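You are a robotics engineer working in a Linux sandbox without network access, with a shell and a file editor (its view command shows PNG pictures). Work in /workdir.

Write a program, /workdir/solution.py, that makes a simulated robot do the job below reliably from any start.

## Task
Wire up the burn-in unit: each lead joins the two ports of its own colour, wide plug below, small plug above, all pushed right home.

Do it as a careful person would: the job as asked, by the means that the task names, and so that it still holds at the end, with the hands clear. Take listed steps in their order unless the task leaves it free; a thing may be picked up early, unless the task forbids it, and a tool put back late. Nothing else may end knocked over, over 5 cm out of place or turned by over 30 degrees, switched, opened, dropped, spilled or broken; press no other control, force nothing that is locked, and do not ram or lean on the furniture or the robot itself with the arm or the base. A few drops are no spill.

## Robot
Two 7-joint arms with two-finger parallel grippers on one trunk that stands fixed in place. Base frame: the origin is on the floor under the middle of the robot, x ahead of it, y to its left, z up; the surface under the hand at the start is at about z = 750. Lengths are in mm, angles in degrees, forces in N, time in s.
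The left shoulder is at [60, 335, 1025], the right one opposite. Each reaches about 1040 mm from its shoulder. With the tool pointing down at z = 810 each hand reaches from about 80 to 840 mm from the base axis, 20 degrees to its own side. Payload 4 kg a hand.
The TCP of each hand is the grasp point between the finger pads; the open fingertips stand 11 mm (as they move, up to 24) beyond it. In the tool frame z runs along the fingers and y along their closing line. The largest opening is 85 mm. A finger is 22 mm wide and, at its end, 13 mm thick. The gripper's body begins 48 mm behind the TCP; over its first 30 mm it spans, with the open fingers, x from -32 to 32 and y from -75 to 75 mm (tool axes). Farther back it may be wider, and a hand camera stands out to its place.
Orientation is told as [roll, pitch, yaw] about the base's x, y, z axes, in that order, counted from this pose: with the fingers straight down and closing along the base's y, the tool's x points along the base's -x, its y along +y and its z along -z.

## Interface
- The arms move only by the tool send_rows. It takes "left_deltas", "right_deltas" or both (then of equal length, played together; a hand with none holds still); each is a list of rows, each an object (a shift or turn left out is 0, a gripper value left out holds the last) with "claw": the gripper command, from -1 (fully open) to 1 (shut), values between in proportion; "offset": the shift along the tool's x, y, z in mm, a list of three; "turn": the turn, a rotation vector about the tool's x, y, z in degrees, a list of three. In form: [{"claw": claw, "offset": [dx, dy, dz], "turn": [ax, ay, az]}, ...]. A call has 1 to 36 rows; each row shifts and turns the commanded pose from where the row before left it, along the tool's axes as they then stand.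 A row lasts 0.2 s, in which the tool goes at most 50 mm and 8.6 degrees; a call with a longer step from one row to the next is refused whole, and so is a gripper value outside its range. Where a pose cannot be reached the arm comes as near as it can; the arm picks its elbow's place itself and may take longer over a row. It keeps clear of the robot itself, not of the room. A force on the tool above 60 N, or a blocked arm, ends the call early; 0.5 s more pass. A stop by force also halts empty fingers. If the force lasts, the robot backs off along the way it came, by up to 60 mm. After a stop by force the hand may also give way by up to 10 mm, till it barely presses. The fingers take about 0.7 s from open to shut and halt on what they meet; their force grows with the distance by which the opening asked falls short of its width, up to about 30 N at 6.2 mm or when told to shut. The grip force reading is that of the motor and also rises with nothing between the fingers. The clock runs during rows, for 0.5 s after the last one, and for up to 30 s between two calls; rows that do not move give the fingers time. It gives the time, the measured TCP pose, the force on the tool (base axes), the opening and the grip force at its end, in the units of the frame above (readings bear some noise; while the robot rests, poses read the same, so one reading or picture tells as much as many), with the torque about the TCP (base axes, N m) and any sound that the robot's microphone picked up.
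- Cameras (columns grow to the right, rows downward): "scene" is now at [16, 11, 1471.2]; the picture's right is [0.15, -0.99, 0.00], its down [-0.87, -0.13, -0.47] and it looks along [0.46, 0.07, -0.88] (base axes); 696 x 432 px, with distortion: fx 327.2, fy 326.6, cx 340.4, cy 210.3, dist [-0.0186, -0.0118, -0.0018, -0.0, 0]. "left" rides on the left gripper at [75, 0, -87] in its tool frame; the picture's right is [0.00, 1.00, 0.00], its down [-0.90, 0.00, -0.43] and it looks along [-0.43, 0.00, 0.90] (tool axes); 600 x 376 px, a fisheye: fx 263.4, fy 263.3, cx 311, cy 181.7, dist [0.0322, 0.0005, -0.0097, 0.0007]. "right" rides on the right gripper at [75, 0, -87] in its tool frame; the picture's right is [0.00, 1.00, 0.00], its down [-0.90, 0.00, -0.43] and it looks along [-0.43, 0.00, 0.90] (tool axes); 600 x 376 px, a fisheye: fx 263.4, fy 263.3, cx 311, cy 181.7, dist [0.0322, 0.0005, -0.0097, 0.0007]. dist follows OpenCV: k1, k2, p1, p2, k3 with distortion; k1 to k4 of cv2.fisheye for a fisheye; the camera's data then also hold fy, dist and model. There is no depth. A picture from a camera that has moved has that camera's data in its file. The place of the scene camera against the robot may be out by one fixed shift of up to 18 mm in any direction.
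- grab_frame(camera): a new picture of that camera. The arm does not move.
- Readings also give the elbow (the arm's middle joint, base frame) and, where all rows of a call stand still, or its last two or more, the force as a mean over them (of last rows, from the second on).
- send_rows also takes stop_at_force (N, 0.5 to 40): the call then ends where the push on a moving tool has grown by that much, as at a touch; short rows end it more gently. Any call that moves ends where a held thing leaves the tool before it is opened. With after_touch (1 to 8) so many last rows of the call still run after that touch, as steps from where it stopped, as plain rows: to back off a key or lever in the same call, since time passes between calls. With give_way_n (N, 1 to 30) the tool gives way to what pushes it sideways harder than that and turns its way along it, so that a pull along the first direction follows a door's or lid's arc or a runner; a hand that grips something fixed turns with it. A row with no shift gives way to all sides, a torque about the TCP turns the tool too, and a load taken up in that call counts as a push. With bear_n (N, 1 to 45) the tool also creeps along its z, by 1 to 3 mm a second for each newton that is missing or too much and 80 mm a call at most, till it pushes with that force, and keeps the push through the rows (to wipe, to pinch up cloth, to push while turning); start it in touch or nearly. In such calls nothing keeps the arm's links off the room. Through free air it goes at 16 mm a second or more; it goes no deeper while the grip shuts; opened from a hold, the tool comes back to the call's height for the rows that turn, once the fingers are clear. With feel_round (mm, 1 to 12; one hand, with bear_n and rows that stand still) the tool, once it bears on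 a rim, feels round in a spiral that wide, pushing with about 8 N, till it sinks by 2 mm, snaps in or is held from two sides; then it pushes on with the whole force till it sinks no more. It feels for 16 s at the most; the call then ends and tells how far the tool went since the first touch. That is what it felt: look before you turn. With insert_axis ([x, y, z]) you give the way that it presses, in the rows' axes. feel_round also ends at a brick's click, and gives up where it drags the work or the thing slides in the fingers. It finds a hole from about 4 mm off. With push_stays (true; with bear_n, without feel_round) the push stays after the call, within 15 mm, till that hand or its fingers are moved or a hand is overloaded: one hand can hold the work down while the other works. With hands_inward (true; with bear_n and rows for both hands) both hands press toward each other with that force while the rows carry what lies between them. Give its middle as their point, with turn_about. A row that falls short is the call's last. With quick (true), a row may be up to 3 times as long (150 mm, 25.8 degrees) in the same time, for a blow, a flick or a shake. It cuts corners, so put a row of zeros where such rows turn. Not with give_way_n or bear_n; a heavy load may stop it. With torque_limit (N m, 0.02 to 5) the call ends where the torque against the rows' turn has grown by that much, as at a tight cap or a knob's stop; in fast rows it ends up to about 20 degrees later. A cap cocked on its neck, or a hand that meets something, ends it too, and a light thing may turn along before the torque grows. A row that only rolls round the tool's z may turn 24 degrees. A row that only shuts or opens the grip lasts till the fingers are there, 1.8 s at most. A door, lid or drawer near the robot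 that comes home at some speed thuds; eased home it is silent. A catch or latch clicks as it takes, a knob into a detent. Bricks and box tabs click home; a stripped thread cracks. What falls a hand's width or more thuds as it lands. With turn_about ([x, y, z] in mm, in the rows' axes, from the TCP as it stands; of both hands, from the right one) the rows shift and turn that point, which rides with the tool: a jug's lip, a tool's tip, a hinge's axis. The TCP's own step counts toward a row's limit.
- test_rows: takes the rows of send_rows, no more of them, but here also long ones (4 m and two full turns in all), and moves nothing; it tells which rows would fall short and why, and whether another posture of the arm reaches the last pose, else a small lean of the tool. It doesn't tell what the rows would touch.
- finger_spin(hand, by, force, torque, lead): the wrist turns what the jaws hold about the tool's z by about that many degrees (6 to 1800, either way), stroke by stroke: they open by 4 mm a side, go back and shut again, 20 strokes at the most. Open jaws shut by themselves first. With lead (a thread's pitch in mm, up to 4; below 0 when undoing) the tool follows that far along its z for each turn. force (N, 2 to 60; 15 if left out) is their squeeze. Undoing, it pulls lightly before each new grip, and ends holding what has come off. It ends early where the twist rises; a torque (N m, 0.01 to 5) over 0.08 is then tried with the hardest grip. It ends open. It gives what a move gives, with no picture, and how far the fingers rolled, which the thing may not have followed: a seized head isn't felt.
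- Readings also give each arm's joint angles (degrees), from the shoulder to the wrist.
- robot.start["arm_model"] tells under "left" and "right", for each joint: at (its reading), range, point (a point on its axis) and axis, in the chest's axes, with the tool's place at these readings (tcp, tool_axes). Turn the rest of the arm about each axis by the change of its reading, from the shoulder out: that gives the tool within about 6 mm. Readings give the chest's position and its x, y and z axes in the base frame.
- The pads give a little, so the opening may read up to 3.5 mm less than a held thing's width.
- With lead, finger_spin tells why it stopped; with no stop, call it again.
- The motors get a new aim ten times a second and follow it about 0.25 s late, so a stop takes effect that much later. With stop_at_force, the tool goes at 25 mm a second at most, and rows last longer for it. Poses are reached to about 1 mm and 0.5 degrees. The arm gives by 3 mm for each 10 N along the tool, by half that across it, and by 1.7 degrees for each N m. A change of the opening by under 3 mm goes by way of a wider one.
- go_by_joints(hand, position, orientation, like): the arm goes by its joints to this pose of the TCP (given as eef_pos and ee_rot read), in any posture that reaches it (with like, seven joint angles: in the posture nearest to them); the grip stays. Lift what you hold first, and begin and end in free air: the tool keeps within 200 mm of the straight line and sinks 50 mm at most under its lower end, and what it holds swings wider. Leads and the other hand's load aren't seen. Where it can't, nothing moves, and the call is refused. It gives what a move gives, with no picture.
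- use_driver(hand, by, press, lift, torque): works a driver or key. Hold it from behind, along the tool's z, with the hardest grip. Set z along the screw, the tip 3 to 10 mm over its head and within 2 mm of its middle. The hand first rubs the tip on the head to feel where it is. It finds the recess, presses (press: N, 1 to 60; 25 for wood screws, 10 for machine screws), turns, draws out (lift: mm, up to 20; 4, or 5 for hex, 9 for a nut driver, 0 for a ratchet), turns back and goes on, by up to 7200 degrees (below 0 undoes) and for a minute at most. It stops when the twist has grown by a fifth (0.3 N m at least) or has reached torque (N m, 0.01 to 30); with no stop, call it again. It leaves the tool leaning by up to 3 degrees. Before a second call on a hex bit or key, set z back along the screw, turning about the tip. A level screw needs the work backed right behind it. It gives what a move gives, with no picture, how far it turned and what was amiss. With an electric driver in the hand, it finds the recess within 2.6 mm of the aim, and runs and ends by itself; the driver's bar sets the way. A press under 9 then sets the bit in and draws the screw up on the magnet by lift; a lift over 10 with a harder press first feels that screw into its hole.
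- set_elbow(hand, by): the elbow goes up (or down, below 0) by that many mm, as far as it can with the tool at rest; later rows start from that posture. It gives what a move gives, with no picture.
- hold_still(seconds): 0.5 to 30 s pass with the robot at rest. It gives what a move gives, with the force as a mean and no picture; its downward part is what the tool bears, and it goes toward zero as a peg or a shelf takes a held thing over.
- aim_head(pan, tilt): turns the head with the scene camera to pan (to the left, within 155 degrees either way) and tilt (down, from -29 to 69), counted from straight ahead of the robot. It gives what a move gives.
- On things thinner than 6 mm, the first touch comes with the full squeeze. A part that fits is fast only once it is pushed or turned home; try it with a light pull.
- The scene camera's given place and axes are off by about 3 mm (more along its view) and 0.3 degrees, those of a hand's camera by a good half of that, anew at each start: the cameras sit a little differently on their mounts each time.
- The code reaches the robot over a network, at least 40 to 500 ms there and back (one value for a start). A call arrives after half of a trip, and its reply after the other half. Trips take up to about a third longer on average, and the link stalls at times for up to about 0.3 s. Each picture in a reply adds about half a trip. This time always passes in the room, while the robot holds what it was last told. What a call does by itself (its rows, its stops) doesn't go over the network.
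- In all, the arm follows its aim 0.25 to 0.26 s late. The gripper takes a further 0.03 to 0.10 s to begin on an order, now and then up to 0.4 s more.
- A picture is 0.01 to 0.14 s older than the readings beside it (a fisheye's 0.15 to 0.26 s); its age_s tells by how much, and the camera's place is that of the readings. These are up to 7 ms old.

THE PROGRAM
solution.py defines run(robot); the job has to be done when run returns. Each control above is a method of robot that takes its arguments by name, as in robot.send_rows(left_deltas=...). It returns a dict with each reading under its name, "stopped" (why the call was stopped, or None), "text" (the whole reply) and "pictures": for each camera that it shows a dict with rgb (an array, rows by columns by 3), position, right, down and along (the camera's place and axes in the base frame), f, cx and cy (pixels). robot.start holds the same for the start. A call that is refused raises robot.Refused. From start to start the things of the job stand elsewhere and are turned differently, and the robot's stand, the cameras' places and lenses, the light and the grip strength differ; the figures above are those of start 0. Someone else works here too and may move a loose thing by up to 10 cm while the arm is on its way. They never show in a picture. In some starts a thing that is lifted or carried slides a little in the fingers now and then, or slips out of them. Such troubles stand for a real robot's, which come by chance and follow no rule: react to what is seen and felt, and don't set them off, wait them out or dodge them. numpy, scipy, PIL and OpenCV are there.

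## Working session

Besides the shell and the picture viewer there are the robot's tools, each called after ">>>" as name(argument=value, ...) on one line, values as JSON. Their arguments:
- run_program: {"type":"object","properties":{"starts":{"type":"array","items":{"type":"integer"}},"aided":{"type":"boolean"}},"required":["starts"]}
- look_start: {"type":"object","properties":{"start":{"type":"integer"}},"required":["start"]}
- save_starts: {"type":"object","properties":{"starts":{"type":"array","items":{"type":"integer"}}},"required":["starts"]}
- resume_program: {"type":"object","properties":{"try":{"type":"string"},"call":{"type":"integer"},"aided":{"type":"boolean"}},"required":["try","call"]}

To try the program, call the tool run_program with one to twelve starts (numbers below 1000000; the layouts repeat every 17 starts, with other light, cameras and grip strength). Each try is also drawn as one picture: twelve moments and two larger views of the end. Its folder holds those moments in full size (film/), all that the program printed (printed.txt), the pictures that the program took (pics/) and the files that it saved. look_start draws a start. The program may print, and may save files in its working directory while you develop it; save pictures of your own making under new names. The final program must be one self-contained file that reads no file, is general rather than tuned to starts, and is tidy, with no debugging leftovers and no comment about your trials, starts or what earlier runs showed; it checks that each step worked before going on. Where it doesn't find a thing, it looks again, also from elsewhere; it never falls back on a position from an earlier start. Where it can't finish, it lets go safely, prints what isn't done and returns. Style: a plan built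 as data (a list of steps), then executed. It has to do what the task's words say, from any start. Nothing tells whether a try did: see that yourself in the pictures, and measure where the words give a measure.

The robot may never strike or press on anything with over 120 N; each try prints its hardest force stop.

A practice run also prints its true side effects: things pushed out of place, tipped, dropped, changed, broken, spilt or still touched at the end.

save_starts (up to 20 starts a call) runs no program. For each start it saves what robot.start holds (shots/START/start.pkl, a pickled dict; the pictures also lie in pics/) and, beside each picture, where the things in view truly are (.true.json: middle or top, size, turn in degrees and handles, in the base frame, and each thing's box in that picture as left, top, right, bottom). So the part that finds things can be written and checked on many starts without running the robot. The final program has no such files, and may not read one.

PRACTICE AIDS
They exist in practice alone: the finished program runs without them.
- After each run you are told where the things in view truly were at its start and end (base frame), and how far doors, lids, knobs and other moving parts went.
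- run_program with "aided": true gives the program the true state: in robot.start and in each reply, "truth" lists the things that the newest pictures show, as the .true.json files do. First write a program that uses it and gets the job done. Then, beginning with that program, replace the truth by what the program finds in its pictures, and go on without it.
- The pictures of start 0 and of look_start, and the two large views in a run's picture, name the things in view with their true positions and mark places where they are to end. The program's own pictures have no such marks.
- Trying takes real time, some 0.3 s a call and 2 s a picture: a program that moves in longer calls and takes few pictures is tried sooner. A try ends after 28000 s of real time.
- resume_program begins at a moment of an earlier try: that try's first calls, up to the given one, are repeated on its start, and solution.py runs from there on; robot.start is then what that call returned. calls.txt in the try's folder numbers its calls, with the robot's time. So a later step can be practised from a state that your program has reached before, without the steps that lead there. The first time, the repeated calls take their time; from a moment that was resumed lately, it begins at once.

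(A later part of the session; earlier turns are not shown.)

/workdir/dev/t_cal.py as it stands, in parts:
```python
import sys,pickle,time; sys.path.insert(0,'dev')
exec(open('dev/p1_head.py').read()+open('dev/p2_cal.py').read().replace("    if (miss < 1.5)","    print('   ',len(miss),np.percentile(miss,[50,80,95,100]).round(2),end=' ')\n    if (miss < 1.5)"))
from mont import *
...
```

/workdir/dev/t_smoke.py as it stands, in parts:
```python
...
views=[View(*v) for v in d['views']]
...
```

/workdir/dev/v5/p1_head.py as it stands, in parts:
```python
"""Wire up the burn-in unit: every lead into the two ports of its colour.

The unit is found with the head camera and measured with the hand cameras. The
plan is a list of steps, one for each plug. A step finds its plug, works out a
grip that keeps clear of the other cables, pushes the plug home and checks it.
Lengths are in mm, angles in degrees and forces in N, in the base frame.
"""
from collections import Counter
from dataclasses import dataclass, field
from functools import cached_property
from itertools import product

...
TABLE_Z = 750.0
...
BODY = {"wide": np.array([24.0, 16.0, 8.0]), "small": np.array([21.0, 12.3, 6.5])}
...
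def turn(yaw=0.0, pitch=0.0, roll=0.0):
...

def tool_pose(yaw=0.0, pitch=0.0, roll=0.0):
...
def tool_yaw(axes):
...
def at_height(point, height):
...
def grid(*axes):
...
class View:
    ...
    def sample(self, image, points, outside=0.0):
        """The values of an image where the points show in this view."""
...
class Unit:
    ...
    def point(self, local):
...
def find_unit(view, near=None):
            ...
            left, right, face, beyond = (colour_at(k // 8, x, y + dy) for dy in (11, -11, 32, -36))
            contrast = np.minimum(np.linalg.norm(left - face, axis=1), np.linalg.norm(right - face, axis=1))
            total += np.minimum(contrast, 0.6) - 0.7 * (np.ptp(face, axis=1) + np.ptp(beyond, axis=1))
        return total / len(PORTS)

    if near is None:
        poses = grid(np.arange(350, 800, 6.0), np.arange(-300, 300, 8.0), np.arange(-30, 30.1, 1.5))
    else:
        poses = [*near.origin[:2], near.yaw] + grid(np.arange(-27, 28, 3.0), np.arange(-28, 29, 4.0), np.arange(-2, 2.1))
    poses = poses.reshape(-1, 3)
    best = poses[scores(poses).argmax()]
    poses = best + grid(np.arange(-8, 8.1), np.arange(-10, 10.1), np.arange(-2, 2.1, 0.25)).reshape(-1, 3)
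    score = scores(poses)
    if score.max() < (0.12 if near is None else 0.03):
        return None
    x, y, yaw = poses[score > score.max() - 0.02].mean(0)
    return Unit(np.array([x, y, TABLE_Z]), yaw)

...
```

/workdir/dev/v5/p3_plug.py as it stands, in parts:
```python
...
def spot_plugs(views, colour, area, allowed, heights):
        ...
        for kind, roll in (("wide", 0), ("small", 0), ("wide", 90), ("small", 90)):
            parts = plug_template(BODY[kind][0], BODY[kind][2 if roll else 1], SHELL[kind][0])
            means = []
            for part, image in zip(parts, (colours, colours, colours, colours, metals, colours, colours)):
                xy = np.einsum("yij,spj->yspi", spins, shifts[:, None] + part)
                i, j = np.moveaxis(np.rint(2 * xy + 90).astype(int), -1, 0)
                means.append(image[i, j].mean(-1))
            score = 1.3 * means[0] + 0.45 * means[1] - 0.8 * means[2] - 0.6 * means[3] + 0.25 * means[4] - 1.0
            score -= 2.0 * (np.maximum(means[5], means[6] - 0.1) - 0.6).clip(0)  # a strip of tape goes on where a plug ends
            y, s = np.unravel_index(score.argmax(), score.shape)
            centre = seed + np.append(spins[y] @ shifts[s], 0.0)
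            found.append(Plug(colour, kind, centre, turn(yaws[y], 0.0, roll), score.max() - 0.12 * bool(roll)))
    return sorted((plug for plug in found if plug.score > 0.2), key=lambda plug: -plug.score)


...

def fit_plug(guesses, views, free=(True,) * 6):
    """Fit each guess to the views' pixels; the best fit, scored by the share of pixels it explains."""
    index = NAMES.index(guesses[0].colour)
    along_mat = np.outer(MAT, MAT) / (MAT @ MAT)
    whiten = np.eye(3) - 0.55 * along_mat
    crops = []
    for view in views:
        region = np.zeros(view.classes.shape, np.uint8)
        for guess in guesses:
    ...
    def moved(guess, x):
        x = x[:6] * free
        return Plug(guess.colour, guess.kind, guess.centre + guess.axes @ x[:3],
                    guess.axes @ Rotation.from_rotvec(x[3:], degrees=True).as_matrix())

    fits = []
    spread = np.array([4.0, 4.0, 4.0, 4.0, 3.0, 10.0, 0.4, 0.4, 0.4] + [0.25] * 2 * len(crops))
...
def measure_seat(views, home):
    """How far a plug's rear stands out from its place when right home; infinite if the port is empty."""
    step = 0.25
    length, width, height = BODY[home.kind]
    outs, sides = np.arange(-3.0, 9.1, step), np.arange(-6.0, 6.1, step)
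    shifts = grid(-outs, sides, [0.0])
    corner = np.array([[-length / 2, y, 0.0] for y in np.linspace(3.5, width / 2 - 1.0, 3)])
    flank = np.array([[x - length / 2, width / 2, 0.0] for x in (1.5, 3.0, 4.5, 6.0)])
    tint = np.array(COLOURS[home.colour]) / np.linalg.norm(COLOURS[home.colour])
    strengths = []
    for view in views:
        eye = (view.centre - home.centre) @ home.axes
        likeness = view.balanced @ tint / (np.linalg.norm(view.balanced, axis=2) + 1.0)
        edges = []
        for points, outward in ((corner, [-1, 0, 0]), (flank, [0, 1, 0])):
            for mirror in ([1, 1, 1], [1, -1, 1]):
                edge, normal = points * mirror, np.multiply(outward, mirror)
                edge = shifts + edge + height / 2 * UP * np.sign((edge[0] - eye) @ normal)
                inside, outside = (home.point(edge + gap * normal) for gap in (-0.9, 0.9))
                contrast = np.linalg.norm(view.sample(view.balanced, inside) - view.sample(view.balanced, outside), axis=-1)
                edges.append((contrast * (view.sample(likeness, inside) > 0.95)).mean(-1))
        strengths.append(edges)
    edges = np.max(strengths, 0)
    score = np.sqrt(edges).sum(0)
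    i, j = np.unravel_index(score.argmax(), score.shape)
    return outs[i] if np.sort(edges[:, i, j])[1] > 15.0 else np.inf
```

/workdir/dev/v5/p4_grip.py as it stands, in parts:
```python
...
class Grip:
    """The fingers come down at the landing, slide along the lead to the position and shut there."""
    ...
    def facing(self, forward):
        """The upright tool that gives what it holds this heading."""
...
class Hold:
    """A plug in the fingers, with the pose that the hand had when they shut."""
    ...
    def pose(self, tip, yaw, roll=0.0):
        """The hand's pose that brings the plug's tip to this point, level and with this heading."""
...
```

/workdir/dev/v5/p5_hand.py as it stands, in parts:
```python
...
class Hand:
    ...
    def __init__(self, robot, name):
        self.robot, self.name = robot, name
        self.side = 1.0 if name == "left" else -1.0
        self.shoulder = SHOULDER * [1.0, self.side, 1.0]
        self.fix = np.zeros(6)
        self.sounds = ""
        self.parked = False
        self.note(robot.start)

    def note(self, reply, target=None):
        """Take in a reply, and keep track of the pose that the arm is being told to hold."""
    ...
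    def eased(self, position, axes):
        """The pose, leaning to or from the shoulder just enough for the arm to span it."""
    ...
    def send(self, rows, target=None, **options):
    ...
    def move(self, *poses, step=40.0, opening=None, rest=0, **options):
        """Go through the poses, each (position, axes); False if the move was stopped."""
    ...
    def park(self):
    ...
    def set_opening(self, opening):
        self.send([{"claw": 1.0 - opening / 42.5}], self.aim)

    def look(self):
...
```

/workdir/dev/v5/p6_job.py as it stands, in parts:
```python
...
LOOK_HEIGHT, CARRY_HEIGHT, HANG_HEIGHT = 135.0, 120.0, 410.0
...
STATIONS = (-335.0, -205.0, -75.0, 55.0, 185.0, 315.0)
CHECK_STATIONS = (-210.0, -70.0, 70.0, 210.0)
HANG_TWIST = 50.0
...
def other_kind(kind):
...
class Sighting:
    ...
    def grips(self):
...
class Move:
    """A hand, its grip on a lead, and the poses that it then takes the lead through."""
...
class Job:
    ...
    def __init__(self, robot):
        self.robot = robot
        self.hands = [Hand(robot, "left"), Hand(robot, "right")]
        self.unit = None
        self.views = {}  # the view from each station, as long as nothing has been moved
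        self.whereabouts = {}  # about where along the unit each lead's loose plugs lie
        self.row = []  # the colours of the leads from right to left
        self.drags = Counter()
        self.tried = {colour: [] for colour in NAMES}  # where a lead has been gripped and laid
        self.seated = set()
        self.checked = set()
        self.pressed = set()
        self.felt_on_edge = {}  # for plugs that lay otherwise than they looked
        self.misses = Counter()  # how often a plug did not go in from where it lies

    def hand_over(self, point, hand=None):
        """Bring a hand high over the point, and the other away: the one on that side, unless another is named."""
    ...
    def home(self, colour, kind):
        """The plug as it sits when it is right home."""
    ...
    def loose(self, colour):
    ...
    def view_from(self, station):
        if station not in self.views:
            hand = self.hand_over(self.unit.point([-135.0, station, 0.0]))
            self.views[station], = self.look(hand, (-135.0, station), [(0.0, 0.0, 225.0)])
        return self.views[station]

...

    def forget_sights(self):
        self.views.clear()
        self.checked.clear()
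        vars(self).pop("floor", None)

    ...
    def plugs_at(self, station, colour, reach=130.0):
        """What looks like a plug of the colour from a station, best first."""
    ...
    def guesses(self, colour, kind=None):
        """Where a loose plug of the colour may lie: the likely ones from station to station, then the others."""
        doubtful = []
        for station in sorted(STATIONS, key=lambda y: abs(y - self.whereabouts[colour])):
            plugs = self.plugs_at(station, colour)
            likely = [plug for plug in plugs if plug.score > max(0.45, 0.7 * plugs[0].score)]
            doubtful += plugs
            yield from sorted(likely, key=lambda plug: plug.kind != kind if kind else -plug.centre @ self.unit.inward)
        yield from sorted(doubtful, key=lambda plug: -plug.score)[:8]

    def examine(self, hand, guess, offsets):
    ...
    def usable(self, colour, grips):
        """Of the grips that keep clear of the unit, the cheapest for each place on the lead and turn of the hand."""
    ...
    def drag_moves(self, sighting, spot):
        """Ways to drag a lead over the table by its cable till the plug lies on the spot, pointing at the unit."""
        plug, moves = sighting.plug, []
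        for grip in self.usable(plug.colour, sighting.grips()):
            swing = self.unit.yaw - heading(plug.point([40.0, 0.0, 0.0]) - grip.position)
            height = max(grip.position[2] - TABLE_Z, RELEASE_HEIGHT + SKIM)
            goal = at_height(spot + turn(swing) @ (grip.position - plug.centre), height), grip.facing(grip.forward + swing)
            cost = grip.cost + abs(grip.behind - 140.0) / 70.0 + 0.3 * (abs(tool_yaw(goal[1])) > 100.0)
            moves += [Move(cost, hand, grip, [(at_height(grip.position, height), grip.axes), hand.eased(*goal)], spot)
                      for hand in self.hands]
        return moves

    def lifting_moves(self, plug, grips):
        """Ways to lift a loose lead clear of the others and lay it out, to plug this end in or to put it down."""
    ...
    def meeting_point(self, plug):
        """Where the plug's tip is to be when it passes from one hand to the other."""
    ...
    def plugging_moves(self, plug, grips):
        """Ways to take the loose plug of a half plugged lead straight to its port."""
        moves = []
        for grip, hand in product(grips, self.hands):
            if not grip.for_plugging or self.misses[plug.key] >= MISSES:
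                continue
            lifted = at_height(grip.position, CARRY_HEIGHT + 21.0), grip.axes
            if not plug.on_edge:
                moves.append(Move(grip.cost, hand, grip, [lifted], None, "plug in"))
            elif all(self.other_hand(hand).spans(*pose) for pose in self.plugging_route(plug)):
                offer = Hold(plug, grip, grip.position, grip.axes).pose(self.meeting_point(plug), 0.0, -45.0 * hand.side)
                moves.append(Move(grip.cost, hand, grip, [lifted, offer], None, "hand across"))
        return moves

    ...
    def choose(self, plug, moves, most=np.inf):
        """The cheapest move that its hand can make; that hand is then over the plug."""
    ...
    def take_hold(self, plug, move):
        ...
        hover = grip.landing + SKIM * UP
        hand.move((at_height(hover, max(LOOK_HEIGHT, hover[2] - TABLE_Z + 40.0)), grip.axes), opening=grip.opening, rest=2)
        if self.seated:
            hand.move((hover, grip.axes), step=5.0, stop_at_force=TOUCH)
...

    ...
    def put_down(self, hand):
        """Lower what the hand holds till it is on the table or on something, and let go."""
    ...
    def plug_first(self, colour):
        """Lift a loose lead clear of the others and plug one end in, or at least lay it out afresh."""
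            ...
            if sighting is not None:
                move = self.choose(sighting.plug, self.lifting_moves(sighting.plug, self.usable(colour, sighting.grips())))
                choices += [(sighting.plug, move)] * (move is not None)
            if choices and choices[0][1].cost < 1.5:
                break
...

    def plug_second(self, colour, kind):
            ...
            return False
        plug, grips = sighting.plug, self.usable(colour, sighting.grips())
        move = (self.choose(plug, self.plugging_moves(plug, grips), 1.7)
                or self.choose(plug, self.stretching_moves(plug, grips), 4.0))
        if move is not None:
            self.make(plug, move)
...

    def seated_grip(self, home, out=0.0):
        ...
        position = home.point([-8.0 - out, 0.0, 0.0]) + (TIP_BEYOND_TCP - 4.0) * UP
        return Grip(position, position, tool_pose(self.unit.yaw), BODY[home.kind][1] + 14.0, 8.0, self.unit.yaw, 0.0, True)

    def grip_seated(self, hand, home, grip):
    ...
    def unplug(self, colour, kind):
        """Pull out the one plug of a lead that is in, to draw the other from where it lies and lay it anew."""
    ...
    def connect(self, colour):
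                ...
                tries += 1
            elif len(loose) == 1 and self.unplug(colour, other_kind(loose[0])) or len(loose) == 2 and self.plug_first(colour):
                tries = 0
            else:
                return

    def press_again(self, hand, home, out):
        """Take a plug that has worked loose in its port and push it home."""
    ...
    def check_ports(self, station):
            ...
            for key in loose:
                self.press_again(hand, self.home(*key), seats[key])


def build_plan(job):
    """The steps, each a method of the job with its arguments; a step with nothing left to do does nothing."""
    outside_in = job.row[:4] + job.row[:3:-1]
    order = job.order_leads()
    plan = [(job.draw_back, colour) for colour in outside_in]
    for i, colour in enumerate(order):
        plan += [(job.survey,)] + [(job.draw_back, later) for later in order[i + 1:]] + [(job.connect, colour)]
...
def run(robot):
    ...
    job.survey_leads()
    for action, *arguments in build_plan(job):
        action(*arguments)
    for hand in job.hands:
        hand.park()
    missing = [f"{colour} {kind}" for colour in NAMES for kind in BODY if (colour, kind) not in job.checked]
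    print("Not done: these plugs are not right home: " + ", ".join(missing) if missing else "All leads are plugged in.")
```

```bash
cd /workdir; python3 - <<'EOF'
def edit(p,*pairs):
    s=open(p).read()
    for a,b in pairs:
        assert s.count(a)==1,(p,a,s.count(a))
        s=s.replace(a,b)
    open(p,'w').write(s)
s=open('dev/p1_head.py').read()
doc=s[:s.index('from collections')]
edit('dev/p1_head.py',(doc,'''"""Wire up the burn-in unit: every lead into the two ports of its colour.

The head camera finds the unit, and the hand cameras measure it and read its labels.
The plan is a list of steps. The leads are first drawn apart into lanes. Then each
in turn is lifted clear of the others by one plug, laid out, and plugged in at both
ends; a plug that has come to stand on edge passes from one hand to the other to be
turned flat. A plug counts as in when it is heard to snap, and at the end every port
is looked at, and what is loose or missing is put right.
Lengths are in mm, angles in degrees and forces in N, in the base frame.
"""
'''),
("        poses = [*near.origin[:2], near.yaw] + grid(np.arange(-27, 28, 3.0), np.arange(-28, 29, 4.0), np.arange(-2, 2.1))\n",
 "        poses = grid(np.arange(-27, 28, 3.0), np.arange(-28, 29, 4.0), np.arange(-2, 2.1))\n        poses += [*near.origin[:2], near.yaw]\n"))
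edit('dev/p3_plug.py',
("            score -= 2.0 * (np.maximum(means[5], means[6] - 0.1) - 0.6).clip(0)  # a strip of tape goes on where a plug ends\n",
 "            score -= 2.0 * (np.maximum(means[5], means[6] - 0.1) - 0.6).clip(0)  # tape goes on where a plug ends\n"),
("                contrast = np.linalg.norm(view.sample(view.balanced, inside) - view.sample(view.balanced, outside), axis=-1)\n                edges.append((contrast * (view.sample(likeness, inside) > 0.95)).mean(-1))\n",
 "                contrast = view.sample(view.balanced, inside) - view.sample(view.balanced, outside)\n                edges.append((np.linalg.norm(contrast, axis=-1) * (view.sample(likeness, inside) > 0.95)).mean(-1))\n"),
("def fit_plug(guesses, views, free=(True,) * 6):","def fit_plug(guesses, views):"),
("        x = x[:6] * free\n",""),
("Rotation.from_rotvec(x[3:], degrees=True).as_matrix())\n\n    fits","Rotation.from_rotvec(x[3:6], degrees=True).as_matrix())\n\n    fits"))
edit('dev/p5_hand.py',
("        self.parked = False\n        self.note(robot.start)","        self.parked = self.shut = False\n        self.note(robot.start)"),
('''        self.send([{"claw": 1.0 - opening / 42.5}], self.aim)''','''        self.shut = opening == 0.0\n        self.send([{"claw": 1.0 - opening / 42.5}], self.aim)'''))
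edit('dev/p6_job.py',
("            goal = at_height(spot + turn(swing) @ (grip.position - plug.centre), height), grip.facing(grip.forward + swing)\n            cost = grip.cost + abs(grip.behind - 140.0) / 70.0 + 0.3 * (abs(tool_yaw(goal[1])) > 100.0)\n            moves += [Move(cost, hand, grip, [(at_height(grip.position, height), grip.axes), hand.eased(*goal)], spot)\n                      for hand in self.hands]\n",
 "            raised, axes = (at_height(grip.position, height), grip.axes), grip.facing(grip.forward + swing)\n            goal = at_height(spot + turn(swing) @ (grip.position - plug.centre), height)\n            cost = grip.cost + abs(grip.behind - 140.0) / 70.0 + 0.3 * (abs(tool_yaw(axes)) > 100.0)\n            moves += [Move(cost, hand, grip, [raised, hand.eased(goal, axes)], spot) for hand in self.hands]\n"),
("                offer = Hold(plug, grip, grip.position, grip.axes).pose(self.meeting_point(plug), 0.0, -45.0 * hand.side)\n",
 "                hold = Hold(plug, grip, grip.position, grip.axes)\n                offer = hold.pose(self.meeting_point(plug), 0.0, -45.0 * hand.side)\n"),
("        hand.move((at_height(hover, max(LOOK_HEIGHT, hover[2] - TABLE_Z + 40.0)), grip.axes), opening=grip.opening, rest=2)\n",
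 "        above = at_height(hover, max(LOOK_HEIGHT, hover[2] - TABLE_Z + 40.0))\n        hand.move((above, grip.axes), opening=grip.opening, rest=2)\n"),
("                move = self.choose(sighting.plug, self.lifting_moves(sighting.plug, self.usable(colour, sighting.grips())))\n                choices += [(sighting.plug, move)] * (move is not None)\n",
 "                plug, grips = sighting.plug, self.usable(colour, sighting.grips())\n                move = self.choose(plug, self.lifting_moves(plug, grips))\n                choices += [(plug, move)] * (move is not None)\n"),
("        return Grip(position, position, tool_pose(self.unit.yaw), BODY[home.kind][1] + 14.0, 8.0, self.unit.yaw, 0.0, True)\n",
 "        opening = BODY[home.kind][1] + 14.0\n        return Grip(position, position, tool_pose(self.unit.yaw), opening, 8.0, self.unit.yaw, 0.0, True)\n"),
("""            elif len(loose) == 1 and self.unplug(colour, other_kind(loose[0])) or len(loose) == 2 and self.plug_first(colour):
                tries = 0
""","""            elif loose and (self.plug_first(colour) if len(loose) == 2 else self.unplug(colour, other_kind(loose[0]))):
                tries = 0
"""),
("CHECK_STATIONS = (","VANTAGES = ((-135.0, 0.0, 225.0), (-105.0, 35.0, 200.0))  # from where the bench is looked at, at each station\nCHECK_STATIONS = ("),
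("        self.views = {}  # the view","        self.vantage = VANTAGES[0]\n        self.views = {}  # the view"),
("""            hand = self.hand_over(self.unit.point([-135.0, station, 0.0]))
            self.views[station], = self.look(hand, (-135.0, station), [(0.0, 0.0, 225.0)])
""","""            hand = self.hand_over(self.unit.point([self.vantage[0], station, 0.0]))
            self.views[station], = self.look(hand, (0.0, station), [self.vantage])
"""),
("""    def forget_sights(self):
        self.views.clear()
""","""    def forget_sights(self, vantage=VANTAGES[0]):
        self.vantage = vantage
        self.views.clear()
"""),
("""        \"\"\"Where a loose plug of the colour may lie: the likely ones from station to station, then the others.\"\"\"
        doubtful = []
        for station in sorted(STATIONS, key=lambda y: abs(y - self.whereabouts[colour])):
            plugs = self.plugs_at(station, colour)
            likely = [plug for plug in plugs if plug.score > max(0.45, 0.7 * plugs[0].score)]
            doubtful += plugs
            yield from sorted(likely, key=lambda plug: plug.kind != kind if kind else -plug.centre @ self.unit.inward)
        yield from sorted(doubtful, key=lambda plug: -plug.score)[:8]
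""","""        \"\"\"Where a loose plug of the colour may lie: the likely places from station to station, then the others,
        and then all over again as it looks from elsewhere.\"\"\"
        for vantage in sorted(VANTAGES, key=lambda vantage: vantage != self.vantage):
            if vantage != self.vantage:
                self.forget_sights(vantage)
            doubtful = []
            for station in sorted(STATIONS, key=lambda y: abs(y - self.whereabouts[colour])):
                plugs = self.plugs_at(station, colour)
                likely = [plug for plug in plugs if plug.score > max(0.45, 0.7 * plugs[0].score)]
                doubtful += plugs
                yield from sorted(likely, key=lambda p: p.kind != kind if kind else -p.centre @ self.unit.inward)
            yield from sorted(doubtful, key=lambda plug: -plug.score)[:8]
"""),
("""    for action, *arguments in build_plan(job):
        action(*arguments)
    for hand in job.hands:
        hand.park()
""","""    for action, *arguments in build_plan(job):
        try:
            action(*arguments)
        except (robot.Refused, ValueError) as trouble:
            print("Broken off:", action.__name__, *arguments, "-", trouble)
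            job.clear_hands()
    job.clear_hands()
"""),
("""                self.press_again(hand, self.home(*key), seats[key])
""","""                self.press_again(hand, self.home(*key), seats[key])

    def clear_hands(self):
        \"\"\"Put down whatever is still held, and take both hands away.\"\"\"
        for hand in self.hands:
            if hand.shut:
                self.put_down(hand)
            hand.park()
"""))
EOF
dev/build.sh; awk 'length>120 {print FILENAME":"FNR": "length": "$0}' dev/p[1-6]*.py; dev/build.sh p9_debug.py; rm /tmp/log.txt; python3 dev/t_smoke.py | tail -12
```

```text
       [ 0.        ,  0.        , -1.        ]])), (array([448.73817302,  57.48239451, 788.5       ]), array([[ 0.17646841, -0.9843063 ,  0.        ],
       [-0.9843063 , -0.17646841,  0.        ],
       [ 0.        ,  0.        , -1.        ]]))], spot=array([450.14992031,  49.60794408, 750.        ]), ending='put down')
True
84
[0 0s] NOT FOUND green wide
[0 0s] ex2 gre s (-115,57,3) y98 p-0 r0 | r lay b4 c0.0 >(-195,-300) h60 C1.1 ok w16.0
[0 0s]     UNPLUG green wide True back in w16.0
[0 0s] ex3 gre s (-115,57,3) y98 p-0 r0 | l drag b138 c0.0 ok w16.0
[0 0s] ex5 gre s (-115,57,3) y98 p-0 r0 | r plug b4 sl-6 c0.3 ok w12.3
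[0 0s] order ['green', 'purple', 'orange', 'blue', 'yellow', 'black', 'white', 'red'] row ['green', 'blue', 'purple', 'yellow', 'orange', 'white', 'black', 'red']
```

>>> run_program(starts=[77,78,79,80,81,82,83,84,85,86,87,88])

```text
start 77: the program ran to its end; ended at 1850 s after 898 calls; force stops 0; side effects: none; picture: runs/031_start77/film.png
truly, at the start (base frame, mm): red test lead middle [429.0, 264.0, 752.0]; red wide plug middle [539.0, 289.0, 754.0], turned -87.0 degrees; red small plug middle [541.0, 249.0, 753.0], turned -87.0 degrees; black test lead middle [431.0, 187.0, 752.0]; black wide plug middle [542.0, 211.0, 754.0], turned -88.0 degrees; black small plug middle [543.0, 171.0, 753.0], turned -88.0 degrees; white test lead middle [403.0, 121.0, 752.0]; white wide plug middle [513.0, 93.0, 754.0], turned -114.0 degrees; white small plug middle [497.0, 57.0, 753.0], turned -114.0 degrees; orange test lead middle [377.0, -76.0, 753.0]; orange wide plug middle [478.0, -25.0, 754.0], turned -72.0 degrees; orange small plug middle [488.0, -55.0, 754.0], turned -72.0 degrees; yellow test lead middle [437.0, -109.0, 753.0]; yellow wide plug middle [548.0, -93.0, 754.0], turned -91.0 degrees; yellow small plug middle [548.0, -133.0, 753.0], turned -91.0 degrees; purple test lead middle [445.0, -189.0, 752.0]
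truly, at the end (base frame, mm): red test lead middle [526.0, 185.0, 790.0]; red wide plug middle [582.0, 115.0, 782.0], turned -90.0 degrees; red small plug middle [638.0, 185.0, 842.0], turned -90.0 degrees; black test lead middle [514.0, -19.0, 785.0]; black wide plug middle [583.0, 45.0, 782.0], turned -90.0 degrees; black small plug middle [638.0, -24.0, 842.0], turned -90.0 degrees; white test lead middle [515.0, 94.0, 784.0]; white wide plug middle [582.0, 185.0, 782.0], turned -90.0 degrees; white small plug middle [638.0, 46.0, 842.0], turned -90.0 degrees; orange test lead middle [515.0, -186.0, 785.0]; orange wide plug middle [583.0, -95.0, 782.0], turned -90.0 degrees; orange small plug middle [638.0, -235.0, 842.0], turned -90.0 degrees; yellow test lead middle [536.0, 62.0, 784.0]; yellow wide plug middle [583.0, -25.0, 782.0], turned -90.0 degrees; yellow small plug middle [638.0, 115.0, 842.0], turned -90.0 degrees; purple test lead middle [526.0, -252.0, 787.0]
All leads are plugged in.

start 78: the program ran to its end; ended at 2503 s after 1084 calls; force stops 0; side effects: none; picture: runs/031_start78/film.png
truly, at the start (base frame, mm): red test lead middle [320.0, 282.0, 752.0]; red wide plug middle [432.0, 296.0, 754.0], turned -93.0 degrees; red small plug middle [430.0, 256.0, 753.0], turned -93.0 degrees; black test lead middle [329.0, 210.0, 752.0]; black wide plug middle [443.0, 204.0, 754.0], turned -103.0 degrees; black small plug middle [434.0, 165.0, 753.0], turned -103.0 degrees; white test lead middle [267.0, 44.0, 752.0]; white wide plug middle [370.0, 91.0, 754.0], turned -76.0 degrees; white small plug middle [380.0, 53.0, 753.0], turned -76.0 degrees; orange test lead middle [339.0, 7.0, 752.0]; orange wide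 plug middle [440.0, 64.0, 754.0], turned -82.0 degrees; orange small plug middle [446.0, 24.0, 753.0], turned -82.0 degrees; yellow test lead middle [307.0, -105.0, 752.0]; yellow wide plug middle [420.0, -97.0, 754.0], turned -96.0 degrees; yellow small plug middle [416.0, -136.0, 753.0], turned -96.0 degrees; purple test lead middle [290.0, -213.0, 752.0]
truly, at the end (base frame, mm): red test lead middle [422.0, 183.0, 794.0]; red wide plug middle [482.0, 115.0, 782.0], turned -90.0 degrees; red small plug middle [538.0, 185.0, 842.0], turned -90.0 degrees; black test lead middle [415.0, -18.0, 784.0]; black wide plug middle [483.0, 45.0, 782.0], turned -90.0 degrees; black small plug middle [538.0, -24.0, 842.0], turned -90.0 degrees; white test lead middle [426.0, 84.0, 791.0]; white wide plug middle [482.0, 185.0, 782.0], turned 90.0 degrees; white small plug middle [538.0, 46.0, 842.0], turned 90.0 degrees; orange test lead middle [421.0, -199.0, 783.0]; orange wide plug middle [483.0, -95.0, 782.0], turned -90.0 degrees; orange small plug middle [538.0, -235.0, 842.0], turned -90.0 degrees; yellow test lead middle [437.0, 66.0, 784.0]; yellow wide plug middle [483.0, -25.0, 782.0], turned -90.0 degrees; yellow small plug middle [538.0, 115.0, 842.0], turned -90.0 degrees; purple test lead middle [425.0, -252.0, 793.0]
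All leads are plugged in.

start 79: the program ran to its end; ended at 1892 s after 825 calls; force stops 0; side effects: none; picture: runs/031_start79/film.png
truly, at the start (base frame, mm): red test lead middle [318.0, 389.0, 752.0]; red wide plug middle [429.0, 409.0, 754.0], turned -90.0 degrees; red small plug middle [429.0, 369.0, 753.0], turned -90.0 degrees; black test lead middle [273.0, 246.0, 754.0]; black wide plug middle [363.0, 316.0, 754.0], turned -63.0 degrees; black small plug middle [382.0, 280.0, 754.0], turned -63.0 degrees; white test lead middle [336.0, 280.0, 752.0]; white wide plug middle [449.0, 294.0, 754.0], turned -92.0 degrees; white small plug middle [446.0, 254.0, 753.0], turned -93.0 degrees; orange test lead middle [305.0, 191.0, 752.0]; orange wide plug middle [415.0, 164.0, 754.0], turned -111.0 degrees; orange small plug middle [398.0, 128.0, 753.0], turned -116.0 degrees; yellow test lead middle [282.0, 79.0, 752.0]; yellow wide plug middle [395.0, 77.0, 754.0], turned -101.0 degrees; yellow small plug middle [388.0, 38.0, 753.0], turned -101.0 degrees; purple test lead middle [303.0, -84.0, 752.0]
truly, at the end (base frame, mm): red test lead middle [425.0, 334.0, 791.0]; red wide plug middle [482.0, 265.0, 782.0], turned -90.0 degrees; red small plug middle [538.0, 335.0, 842.0], turned -90.0 degrees; black test lead middle [415.0, 131.0, 784.0]; black wide plug middle [483.0, 195.0, 782.0], turned -90.0 degrees; black small plug middle [538.0, 125.0, 842.0], turned -90.0 degrees; white test lead middle [415.0, 244.0, 784.0]; white wide plug middle [483.0, 335.0, 782.0], turned -90.0 degrees; white small plug middle [538.0, 195.0, 842.0], turned -90.0 degrees; orange test lead middle [434.0, -26.0, 791.0]; orange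 wide plug middle [483.0, 55.0, 782.0], turned -90.0 degrees; orange small plug middle [538.0, -85.0, 842.0], turned -90.0 degrees; yellow test lead middle [442.0, 208.0, 784.0]; yellow wide plug middle [483.0, 125.0, 782.0], turned -90.0 degrees; yellow small plug middle [538.0, 265.0, 842.0], turned -89.0 degrees; purple test lead middle [413.0, -141.0, 784.0]
All leads are plugged in.

start 80: the program ran to its end; ended at 1939 s after 906 calls; force stops 0; side effects: none; picture: runs/031_start80/film.png
truly, at the start (base frame, mm): red test lead middle [300.0, 234.0, 752.0]; red wide plug middle [410.0, 261.0, 754.0], turned -86.0 degrees; red small plug middle [413.0, 221.0, 753.0], turned -86.0 degrees; black test lead middle [379.0, 285.0, 753.0]; black wide plug middle [492.0, 278.0, 754.0], turned -106.0 degrees; black small plug middle [481.0, 240.0, 753.0], turned -106.0 degrees; white test lead middle [313.0, 132.0, 752.0]; white wide plug middle [415.0, 182.0, 754.0], turned -74.0 degrees; white small plug middle [426.0, 144.0, 753.0], turned -74.0 degrees; orange test lead middle [375.0, 53.0, 752.0]; orange wide plug middle [479.0, 98.0, 754.0], turned -77.0 degrees; orange small plug middle [488.0, 59.0, 753.0], turned -77.0 degrees; yellow test lead middle [366.0, -18.0, 752.0]; yellow wide plug middle [477.0, 3.0, 754.0], turned -89.0 degrees; yellow small plug middle [478.0, -37.0, 753.0], turned -89.0 degrees; purple test lead middle [377.0, -134.0, 752.0]
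truly, at the end (base frame, mm): red test lead middle [477.0, 285.0, 789.0]; red wide plug middle [532.0, 215.0, 782.0], turned -90.0 degrees; red small plug middle [588.0, 285.0, 842.0], turned -90.0 degrees; black test lead middle [464.0, 81.0, 785.0]; black wide plug middle [532.0, 145.0, 782.0], turned -90.0 degrees; black small plug middle [588.0, 75.0, 842.0], turned -90.0 degrees; white test lead middle [465.0, 194.0, 784.0]; white wide plug middle [533.0, 285.0, 782.0], turned -90.0 degrees; white small plug middle [588.0, 145.0, 842.0], turned -90.0 degrees; orange test lead middle [466.0, -88.0, 784.0]; orange wide plug middle [533.0, 5.0, 782.0], turned -90.0 degrees; orange small plug middle [588.0, -135.0, 842.0], turned -90.0 degrees; yellow test lead middle [488.0, 159.0, 784.0]; yellow wide plug middle [533.0, 75.0, 782.0], turned -90.0 degrees; yellow small plug middle [588.0, 215.0, 842.0], turned -90.0 degrees; purple test lead middle [478.0, -147.0, 794.0]
All leads are plugged in.

start 81: the program ran to its end; ended at 1934 s after 905 calls; force stops 0; side effects: none; picture: runs/031_start81/film.png
truly, at the start (base frame, mm): red test lead middle [309.0, 302.0, 752.0]; red wide plug middle [396.0, 373.0, 754.0], turned -61.0 degrees; red small plug middle [416.0, 339.0, 753.0], turned -61.0 degrees; black test lead middle [285.0, 204.0, 752.0]; black wide plug middle [403.0, 215.0, 754.0], turned -96.0 degrees; black small plug middle [387.0, 166.0, 754.0], turned -89.0 degrees; white test lead middle [367.0, 178.0, 752.0]; white wide plug middle [477.0, 205.0, 754.0], turned -88.0 degrees; white small plug middle [480.0, 163.0, 753.0], turned -85.0 degrees; orange test lead middle [358.0, 65.0, 753.0]; orange wide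 plug middle [469.0, 89.0, 754.0], turned -84.0 degrees; orange small plug middle [470.0, 50.0, 753.0], turned -90.0 degrees; yellow test lead middle [356.0, 16.0, 753.0]; yellow wide plug middle [467.0, 25.0, 754.0], turned -103.0 degrees; yellow small plug middle [465.0, -25.0, 753.0], turned -95.0 degrees; purple test lead middle [301.0, -27.0, 753.0]
truly, at the end (base frame, mm): red test lead middle [476.0, 285.0, 790.0]; red wide plug middle [532.0, 215.0, 782.0], turned -90.0 degrees; red small plug middle [588.0, 285.0, 842.0], turned -90.0 degrees; black test lead middle [464.0, 82.0, 784.0]; black wide plug middle [532.0, 145.0, 782.0], turned -90.0 degrees; black small plug middle [588.0, 76.0, 842.0], turned -90.0 degrees; white test lead middle [466.0, 193.0, 783.0]; white wide plug middle [532.0, 285.0, 782.0], turned -90.0 degrees; white small plug middle [588.0, 145.0, 842.0], turned -90.0 degrees; orange test lead middle [467.0, -89.0, 784.0]; orange wide plug middle [533.0, 5.0, 782.0], turned -90.0 degrees; orange small plug middle [588.0, -135.0, 842.0], turned -90.0 degrees; yellow test lead middle [501.0, 148.0, 788.0]; yellow wide plug middle [532.0, 75.0, 782.0], turned 90.0 degrees; yellow small plug middle [588.0, 215.0, 842.0], turned 90.0 degrees; purple test lead middle [494.0, -160.0, 778.0]
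All leads are plugged in.

start 82: the program ran to its end; ended at 2611 s after 1349 calls; force stops 0; side effects: none; picture: runs/031_start82/film.png
truly, at the start (base frame, mm): red test lead middle [278.0, 171.0, 752.0]; red wide plug middle [387.0, 201.0, 754.0], turned -85.0 degrees; red small plug middle [391.0, 161.0, 753.0], turned -85.0 degrees; black test lead middle [202.0, -11.0, 750.0]; black wide plug middle [312.0, 18.0, 754.0], turned -85.0 degrees; black small plug middle [315.0, -22.0, 753.0], turned -85.0 degrees; white test lead middle [336.0, 34.0, 753.0]; white wide plug middle [449.0, 36.0, 754.0], turned -101.0 degrees; white small plug middle [441.0, -4.0, 753.0], turned -101.0 degrees; orange test lead middle [319.0, -81.0, 754.0]; orange wide plug middle [426.0, -44.0, 754.0], turned -88.0 degrees; orange small plug middle [433.0, -80.0, 753.0], turned -81.0 degrees; yellow test lead middle [328.0, -111.0, 753.0]; yellow wide plug middle [438.0, -142.0, 754.0], turned -112.0 degrees; yellow small plug middle [419.0, -177.0, 753.0], turned -116.0 degrees; purple test lead middle [293.0, -280.0, 752.0]
truly, at the end (base frame, mm): red test lead middle [419.0, 131.0, 797.0]; red wide plug middle [482.0, 65.0, 782.0], turned -90.0 degrees; red small plug middle [538.0, 136.0, 842.0], turned -90.0 degrees; black test lead middle [413.0, -65.0, 784.0]; black wide plug middle [483.0, -5.0, 782.0], turned -90.0 degrees; black small plug middle [538.0, -75.0, 842.0], turned -90.0 degrees; white test lead middle [414.0, 46.0, 784.0]; white wide plug middle [482.0, 135.0, 782.0], turned -90.0 degrees; white small plug middle [538.0, -5.0, 842.0], turned -90.0 degrees; orange test lead middle [416.0, -237.0, 784.0]; orange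 wide plug middle [483.0, -145.0, 782.0], turned -90.0 degrees; orange small plug middle [538.0, -285.0, 842.0], turned -90.0 degrees; yellow test lead middle [438.0, 16.0, 783.0]; yellow wide plug middle [483.0, -75.0, 782.0], turned -90.0 degrees; yellow small plug middle [538.0, 65.0, 842.0], turned -90.0 degrees; purple test lead middle [429.0, -296.0, 792.0]
All leads are plugged in.

start 83: the program ran to its end; ended at 2058 s after 810 calls; force stops 0; side effects: none; picture: runs/031_start83/film.png
truly, at the start (base frame, mm): red test lead middle [374.0, 323.0, 752.0]; red wide plug middle [485.0, 348.0, 754.0], turned -87.0 degrees; red small plug middle [487.0, 308.0, 753.0], turned -87.0 degrees; black test lead middle [369.0, 243.0, 752.0]; black wide plug middle [478.0, 213.0, 754.0], turned -116.0 degrees; black small plug middle [461.0, 177.0, 753.0], turned -116.0 degrees; white test lead middle [352.0, 106.0, 752.0]; white wide plug middle [463.0, 129.0, 754.0], turned -89.0 degrees; white small plug middle [464.0, 89.0, 753.0], turned -89.0 degrees; orange test lead middle [321.0, -27.0, 752.0]; orange wide plug middle [432.0, -10.0, 754.0], turned -91.0 degrees; orange small plug middle [432.0, -50.0, 753.0], turned -91.0 degrees; yellow test lead middle [386.0, -94.0, 752.0]; yellow wide plug middle [489.0, -47.0, 754.0], turned -75.0 degrees; yellow small plug middle [499.0, -86.0, 753.0], turned -75.0 degrees; purple test lead middle [352.0, -156.0, 752.0]
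truly, at the end (base frame, mm): red test lead middle [476.0, 235.0, 791.0]; red wide plug middle [533.0, 165.0, 782.0], turned -90.0 degrees; red small plug middle [588.0, 235.0, 842.0], turned -90.0 degrees; black test lead middle [466.0, 28.0, 784.0]; black wide plug middle [533.0, 95.0, 782.0], turned -90.0 degrees; black small plug middle [588.0, 25.0, 842.0], turned -90.0 degrees; white test lead middle [466.0, 143.0, 784.0]; white wide plug middle [533.0, 235.0, 782.0], turned -90.0 degrees; white small plug middle [588.0, 95.0, 842.0], turned -90.0 degrees; orange test lead middle [466.0, -136.0, 783.0]; orange wide plug middle [533.0, -45.0, 782.0], turned -90.0 degrees; orange small plug middle [588.0, -185.0, 842.0], turned -90.0 degrees; yellow test lead middle [484.0, 95.0, 789.0]; yellow wide plug middle [533.0, 25.0, 782.0], turned -90.0 degrees; yellow small plug middle [588.0, 165.0, 842.0], turned -90.0 degrees; purple test lead middle [479.0, -214.0, 783.0]
All leads are plugged in.

start 84: the program ran to its end; ended at 2384 s after 1009 calls; force stops 0; side effects: none; picture: runs/031_start84/film.png
truly, at the start (base frame, mm): red test lead middle [405.0, 295.0, 752.0]; red wide plug middle [518.0, 285.0, 754.0], turned -105.0 degrees; red small plug middle [507.0, 246.0, 753.0], turned -105.0 degrees; black test lead middle [367.0, 192.0, 752.0]; black wide plug middle [480.0, 181.0, 754.0], turned -106.0 degrees; black small plug middle [470.0, 143.0, 753.0], turned -106.0 degrees; white test lead middle [383.0, 117.0, 752.0]; white wide plug middle [495.0, 100.0, 754.0], turned -109.0 degrees; white small plug middle [482.0, 62.0, 753.0], turned -109.0 degrees; orange test lead middle [385.0, 14.0, 752.0]; orange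 wide plug middle [496.0, -9.0, 754.0], turned -112.0 degrees; orange small plug middle [481.0, -46.0, 753.0], turned -112.0 degrees; yellow test lead middle [378.0, -120.0, 752.0]; yellow wide plug middle [479.0, -96.0, 754.0], turned -70.0 degrees; yellow small plug middle [493.0, -134.0, 753.0], turned -70.0 degrees; purple test lead middle [321.0, -160.0, 752.0]
truly, at the end (base frame, mm): red test lead middle [475.0, 185.0, 790.0]; red wide plug middle [532.0, 116.0, 782.0], turned -90.0 degrees; red small plug middle [588.0, 185.0, 842.0], turned -90.0 degrees; black test lead middle [466.0, -20.0, 785.0]; black wide plug middle [532.0, 45.0, 782.0], turned -90.0 degrees; black small plug middle [588.0, -24.0, 842.0], turned -90.0 degrees; white test lead middle [465.0, 94.0, 784.0]; white wide plug middle [532.0, 185.0, 782.0], turned -90.0 degrees; white small plug middle [588.0, 46.0, 842.0], turned -90.0 degrees; orange test lead middle [474.0, -191.0, 788.0]; orange wide plug middle [533.0, -95.0, 782.0], turned -90.0 degrees; orange small plug middle [588.0, -234.0, 842.0], turned -90.0 degrees; yellow test lead middle [483.0, 59.0, 783.0]; yellow wide plug middle [532.0, -24.0, 781.0], turned -90.0 degrees; yellow small plug middle [588.0, 115.0, 842.0], turned -90.0 degrees; purple test lead middle [484.0, -241.0, 793.0]
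All leads are plugged in.

start 85: the program ran to its end; ended at 2051 s after 952 calls; force stops 0; side effects: none; picture: runs/031_start85/film.png
truly, at the start (base frame, mm): red test lead middle [240.0, 340.0, 752.0]; red wide plug middle [352.0, 356.0, 754.0], turned -92.0 degrees; red small plug middle [351.0, 316.0, 753.0], turned -92.0 degrees; black test lead middle [335.0, 345.0, 754.0]; black wide plug middle [447.0, 325.0, 754.0], turned -113.0 degrees; black small plug middle [431.0, 289.0, 753.0], turned -113.0 degrees; white test lead middle [331.0, 196.0, 752.0]; white wide plug middle [435.0, 229.0, 754.0], turned -75.0 degrees; white small plug middle [446.0, 190.0, 753.0], turned -75.0 degrees; orange test lead middle [284.0, 146.0, 752.0]; orange wide plug middle [395.0, 168.0, 754.0], turned -89.0 degrees; orange small plug middle [396.0, 128.0, 753.0], turned -89.0 degrees; yellow test lead middle [296.0, 58.0, 752.0]; yellow wide plug middle [404.0, 94.0, 754.0], turned -82.0 degrees; yellow small plug middle [410.0, 54.0, 753.0], turned -82.0 degrees; purple test lead middle [256.0, -46.0, 752.0]
truly, at the end (base frame, mm): red test lead middle [425.0, 335.0, 790.0]; red wide plug middle [482.0, 265.0, 782.0], turned -90.0 degrees; red small plug middle [538.0, 335.0, 842.0], turned -90.0 degrees; black test lead middle [421.0, 131.0, 793.0]; black wide plug middle [482.0, 195.0, 782.0], turned 90.0 degrees; black small plug middle [538.0, 125.0, 842.0], turned 90.0 degrees; white test lead middle [414.0, 250.0, 784.0]; white wide plug middle [482.0, 335.0, 782.0], turned -90.0 degrees; white small plug middle [538.0, 195.0, 842.0], turned -90.0 degrees; orange test lead middle [446.0, -30.0, 786.0]; orange wide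 plug middle [482.0, 55.0, 782.0], turned -90.0 degrees; orange small plug middle [538.0, -85.0, 842.0], turned -90.0 degrees; yellow test lead middle [437.0, 209.0, 784.0]; yellow wide plug middle [482.0, 125.0, 782.0], turned -90.0 degrees; yellow small plug middle [538.0, 265.0, 842.0], turned -90.0 degrees; purple test lead middle [424.0, -107.0, 793.0]
All leads are plugged in.

start 86: the program ran to its end; ended at 2280 s after 1052 calls; force stops 0; side effects: none; picture: runs/031_start86/film.png
truly, at the start (base frame, mm): red test lead middle [343.0, 346.0, 752.0]; red wide plug middle [456.0, 354.0, 754.0], turned -96.0 degrees; red small plug middle [452.0, 314.0, 753.0], turned -96.0 degrees; black test lead middle [348.0, 247.0, 752.0]; black wide plug middle [461.0, 235.0, 754.0], turned -106.0 degrees; black small plug middle [450.0, 197.0, 753.0], turned -106.0 degrees; white test lead middle [336.0, 133.0, 752.0]; white wide plug middle [450.0, 131.0, 754.0], turned -101.0 degrees; white small plug middle [442.0, 92.0, 753.0], turned -101.0 degrees; orange test lead middle [334.0, 36.0, 752.0]; orange wide plug middle [447.0, 51.0, 754.0], turned -92.0 degrees; orange small plug middle [445.0, 11.0, 753.0], turned -92.0 degrees; yellow test lead middle [327.0, -56.0, 753.0]; yellow wide plug middle [437.0, -40.0, 754.0], turned -89.0 degrees; yellow small plug middle [439.0, -76.0, 753.0], turned -94.0 degrees; purple test lead middle [346.0, -109.0, 753.0]
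truly, at the end (base frame, mm): red test lead middle [480.0, 196.0, 789.0]; red wide plug middle [532.0, 165.0, 781.0], turned -90.0 degrees; red small plug middle [588.0, 235.0, 842.0], turned -90.0 degrees; black test lead middle [465.0, 31.0, 785.0]; black wide plug middle [532.0, 95.0, 782.0], turned -90.0 degrees; black small plug middle [588.0, 25.0, 842.0], turned -90.0 degrees; white test lead middle [465.0, 144.0, 784.0]; white wide plug middle [532.0, 235.0, 782.0], turned -90.0 degrees; white small plug middle [588.0, 95.0, 842.0], turned -90.0 degrees; orange test lead middle [488.0, -121.0, 788.0]; orange wide plug middle [533.0, -45.0, 782.0], turned -90.0 degrees; orange small plug middle [588.0, -185.0, 842.0], turned -90.0 degrees; yellow test lead middle [470.0, 107.0, 786.0]; yellow wide plug middle [532.0, 25.0, 782.0], turned 90.0 degrees; yellow small plug middle [588.0, 165.0, 842.0], turned 90.0 degrees; purple test lead middle [487.0, -190.0, 796.0]
All leads are plugged in.

start 87: the program ran to its end; ended at 2022 s after 969 calls; force stops 0; side effects: none; picture: runs/031_start87/film.png
truly, at the start (base frame, mm): red test lead middle [370.0, 194.0, 752.0]; red wide plug middle [458.0, 262.0, 754.0], turned -63.0 degrees; red small plug middle [479.0, 227.0, 753.0], turned -63.0 degrees; black test lead middle [350.0, 164.0, 753.0]; black wide plug middle [463.0, 182.0, 754.0], turned -89.0 degrees; black small plug middle [462.0, 142.0, 753.0], turned -91.0 degrees; white test lead middle [380.0, 95.0, 752.0]; white wide plug middle [489.0, 85.0, 754.0], turned -108.0 degrees; white small plug middle [486.0, 44.0, 753.0], turned -109.0 degrees; orange test lead middle [341.0, -15.0, 752.0]; orange wide plug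 middle [453.0, -2.0, 754.0], turned -94.0 degrees; orange small plug middle [451.0, -42.0, 753.0], turned -94.0 degrees; yellow test lead middle [335.0, -91.0, 752.0]; yellow wide plug middle [448.0, -79.0, 754.0], turned -94.0 degrees; yellow small plug middle [445.0, -119.0, 753.0], turned -94.0 degrees; purple test lead middle [377.0, -215.0, 752.0]
truly, at the end (base frame, mm): red test lead middle [476.0, 127.0, 795.0]; red wide plug middle [532.0, 115.0, 782.0], turned 90.0 degrees; red small plug middle [588.0, 185.0, 842.0], turned 90.0 degrees; black test lead middle [466.0, -20.0, 784.0]; black wide plug middle [533.0, 45.0, 782.0], turned -90.0 degrees; black small plug middle [588.0, -25.0, 842.0], turned -90.0 degrees; white test lead middle [466.0, 93.0, 784.0]; white wide plug middle [532.0, 185.0, 782.0], turned -90.0 degrees; white small plug middle [588.0, 45.0, 842.0], turned -90.0 degrees; orange test lead middle [466.0, -188.0, 784.0]; orange wide plug middle [533.0, -95.0, 782.0], turned -90.0 degrees; orange small plug middle [588.0, -235.0, 842.0], turned -90.0 degrees; yellow test lead middle [488.0, 66.0, 783.0]; yellow wide plug middle [532.0, -25.0, 782.0], turned -90.0 degrees; yellow small plug middle [588.0, 115.0, 842.0], turned -90.0 degrees; purple test lead middle [480.0, -244.0, 794.0]
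All leads are plugged in.

start 88: the program ran to its end; ended at 1914 s after 931 calls; force stops 0; side effects: none; picture: runs/031_start88/film.png
truly, at the start (base frame, mm): red test lead middle [361.0, 395.0, 752.0]; red wide plug middle [472.0, 418.0, 754.0], turned -89.0 degrees; red small plug middle [473.0, 378.0, 753.0], turned -89.0 degrees; black test lead middle [425.0, 352.0, 752.0]; black wide plug middle [541.0, 355.0, 754.0], turned -122.0 degrees; black small plug middle [520.0, 321.0, 753.0], turned -122.0 degrees; white test lead middle [388.0, 237.0, 752.0]; white wide plug middle [498.0, 265.0, 754.0], turned -86.0 degrees; white small plug middle [501.0, 225.0, 753.0], turned -86.0 degrees; orange test lead middle [372.0, 124.0, 752.0]; orange wide plug middle [485.0, 132.0, 754.0], turned -96.0 degrees; orange small plug middle [481.0, 93.0, 753.0], turned -96.0 degrees; yellow test lead middle [444.0, 52.0, 752.0]; yellow wide plug middle [540.0, 111.0, 754.0], turned -70.0 degrees; yellow small plug middle [554.0, 74.0, 753.0], turned -70.0 degrees; purple test lead middle [380.0, -76.0, 752.0]
truly, at the end (base frame, mm): red test lead middle [526.0, 335.0, 789.0]; red wide plug middle [582.0, 265.0, 782.0], turned -90.0 degrees; red small plug middle [638.0, 335.0, 842.0], turned -90.0 degrees; black test lead middle [528.0, 109.0, 786.0]; black wide plug middle [582.0, 195.0, 782.0], turned -90.0 degrees; black small plug middle [638.0, 125.0, 842.0], turned -90.0 degrees; white test lead middle [514.0, 246.0, 784.0]; white wide plug middle [582.0, 335.0, 782.0], turned -90.0 degrees; white small plug middle [638.0, 195.0, 842.0], turned -90.0 degrees; orange test lead middle [515.0, -36.0, 783.0]; orange wide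 plug middle [582.0, 55.0, 782.0], turned -90.0 degrees; orange small plug middle [638.0, -84.0, 842.0], turned -90.0 degrees; yellow test lead middle [543.0, 213.0, 782.0]; yellow wide plug middle [582.0, 125.0, 782.0], turned -90.0 degrees; yellow small plug middle [638.0, 265.0, 842.0], turned -90.0 degrees; purple test lead middle [528.0, -96.0, 790.0]
All leads are plugged in.
```

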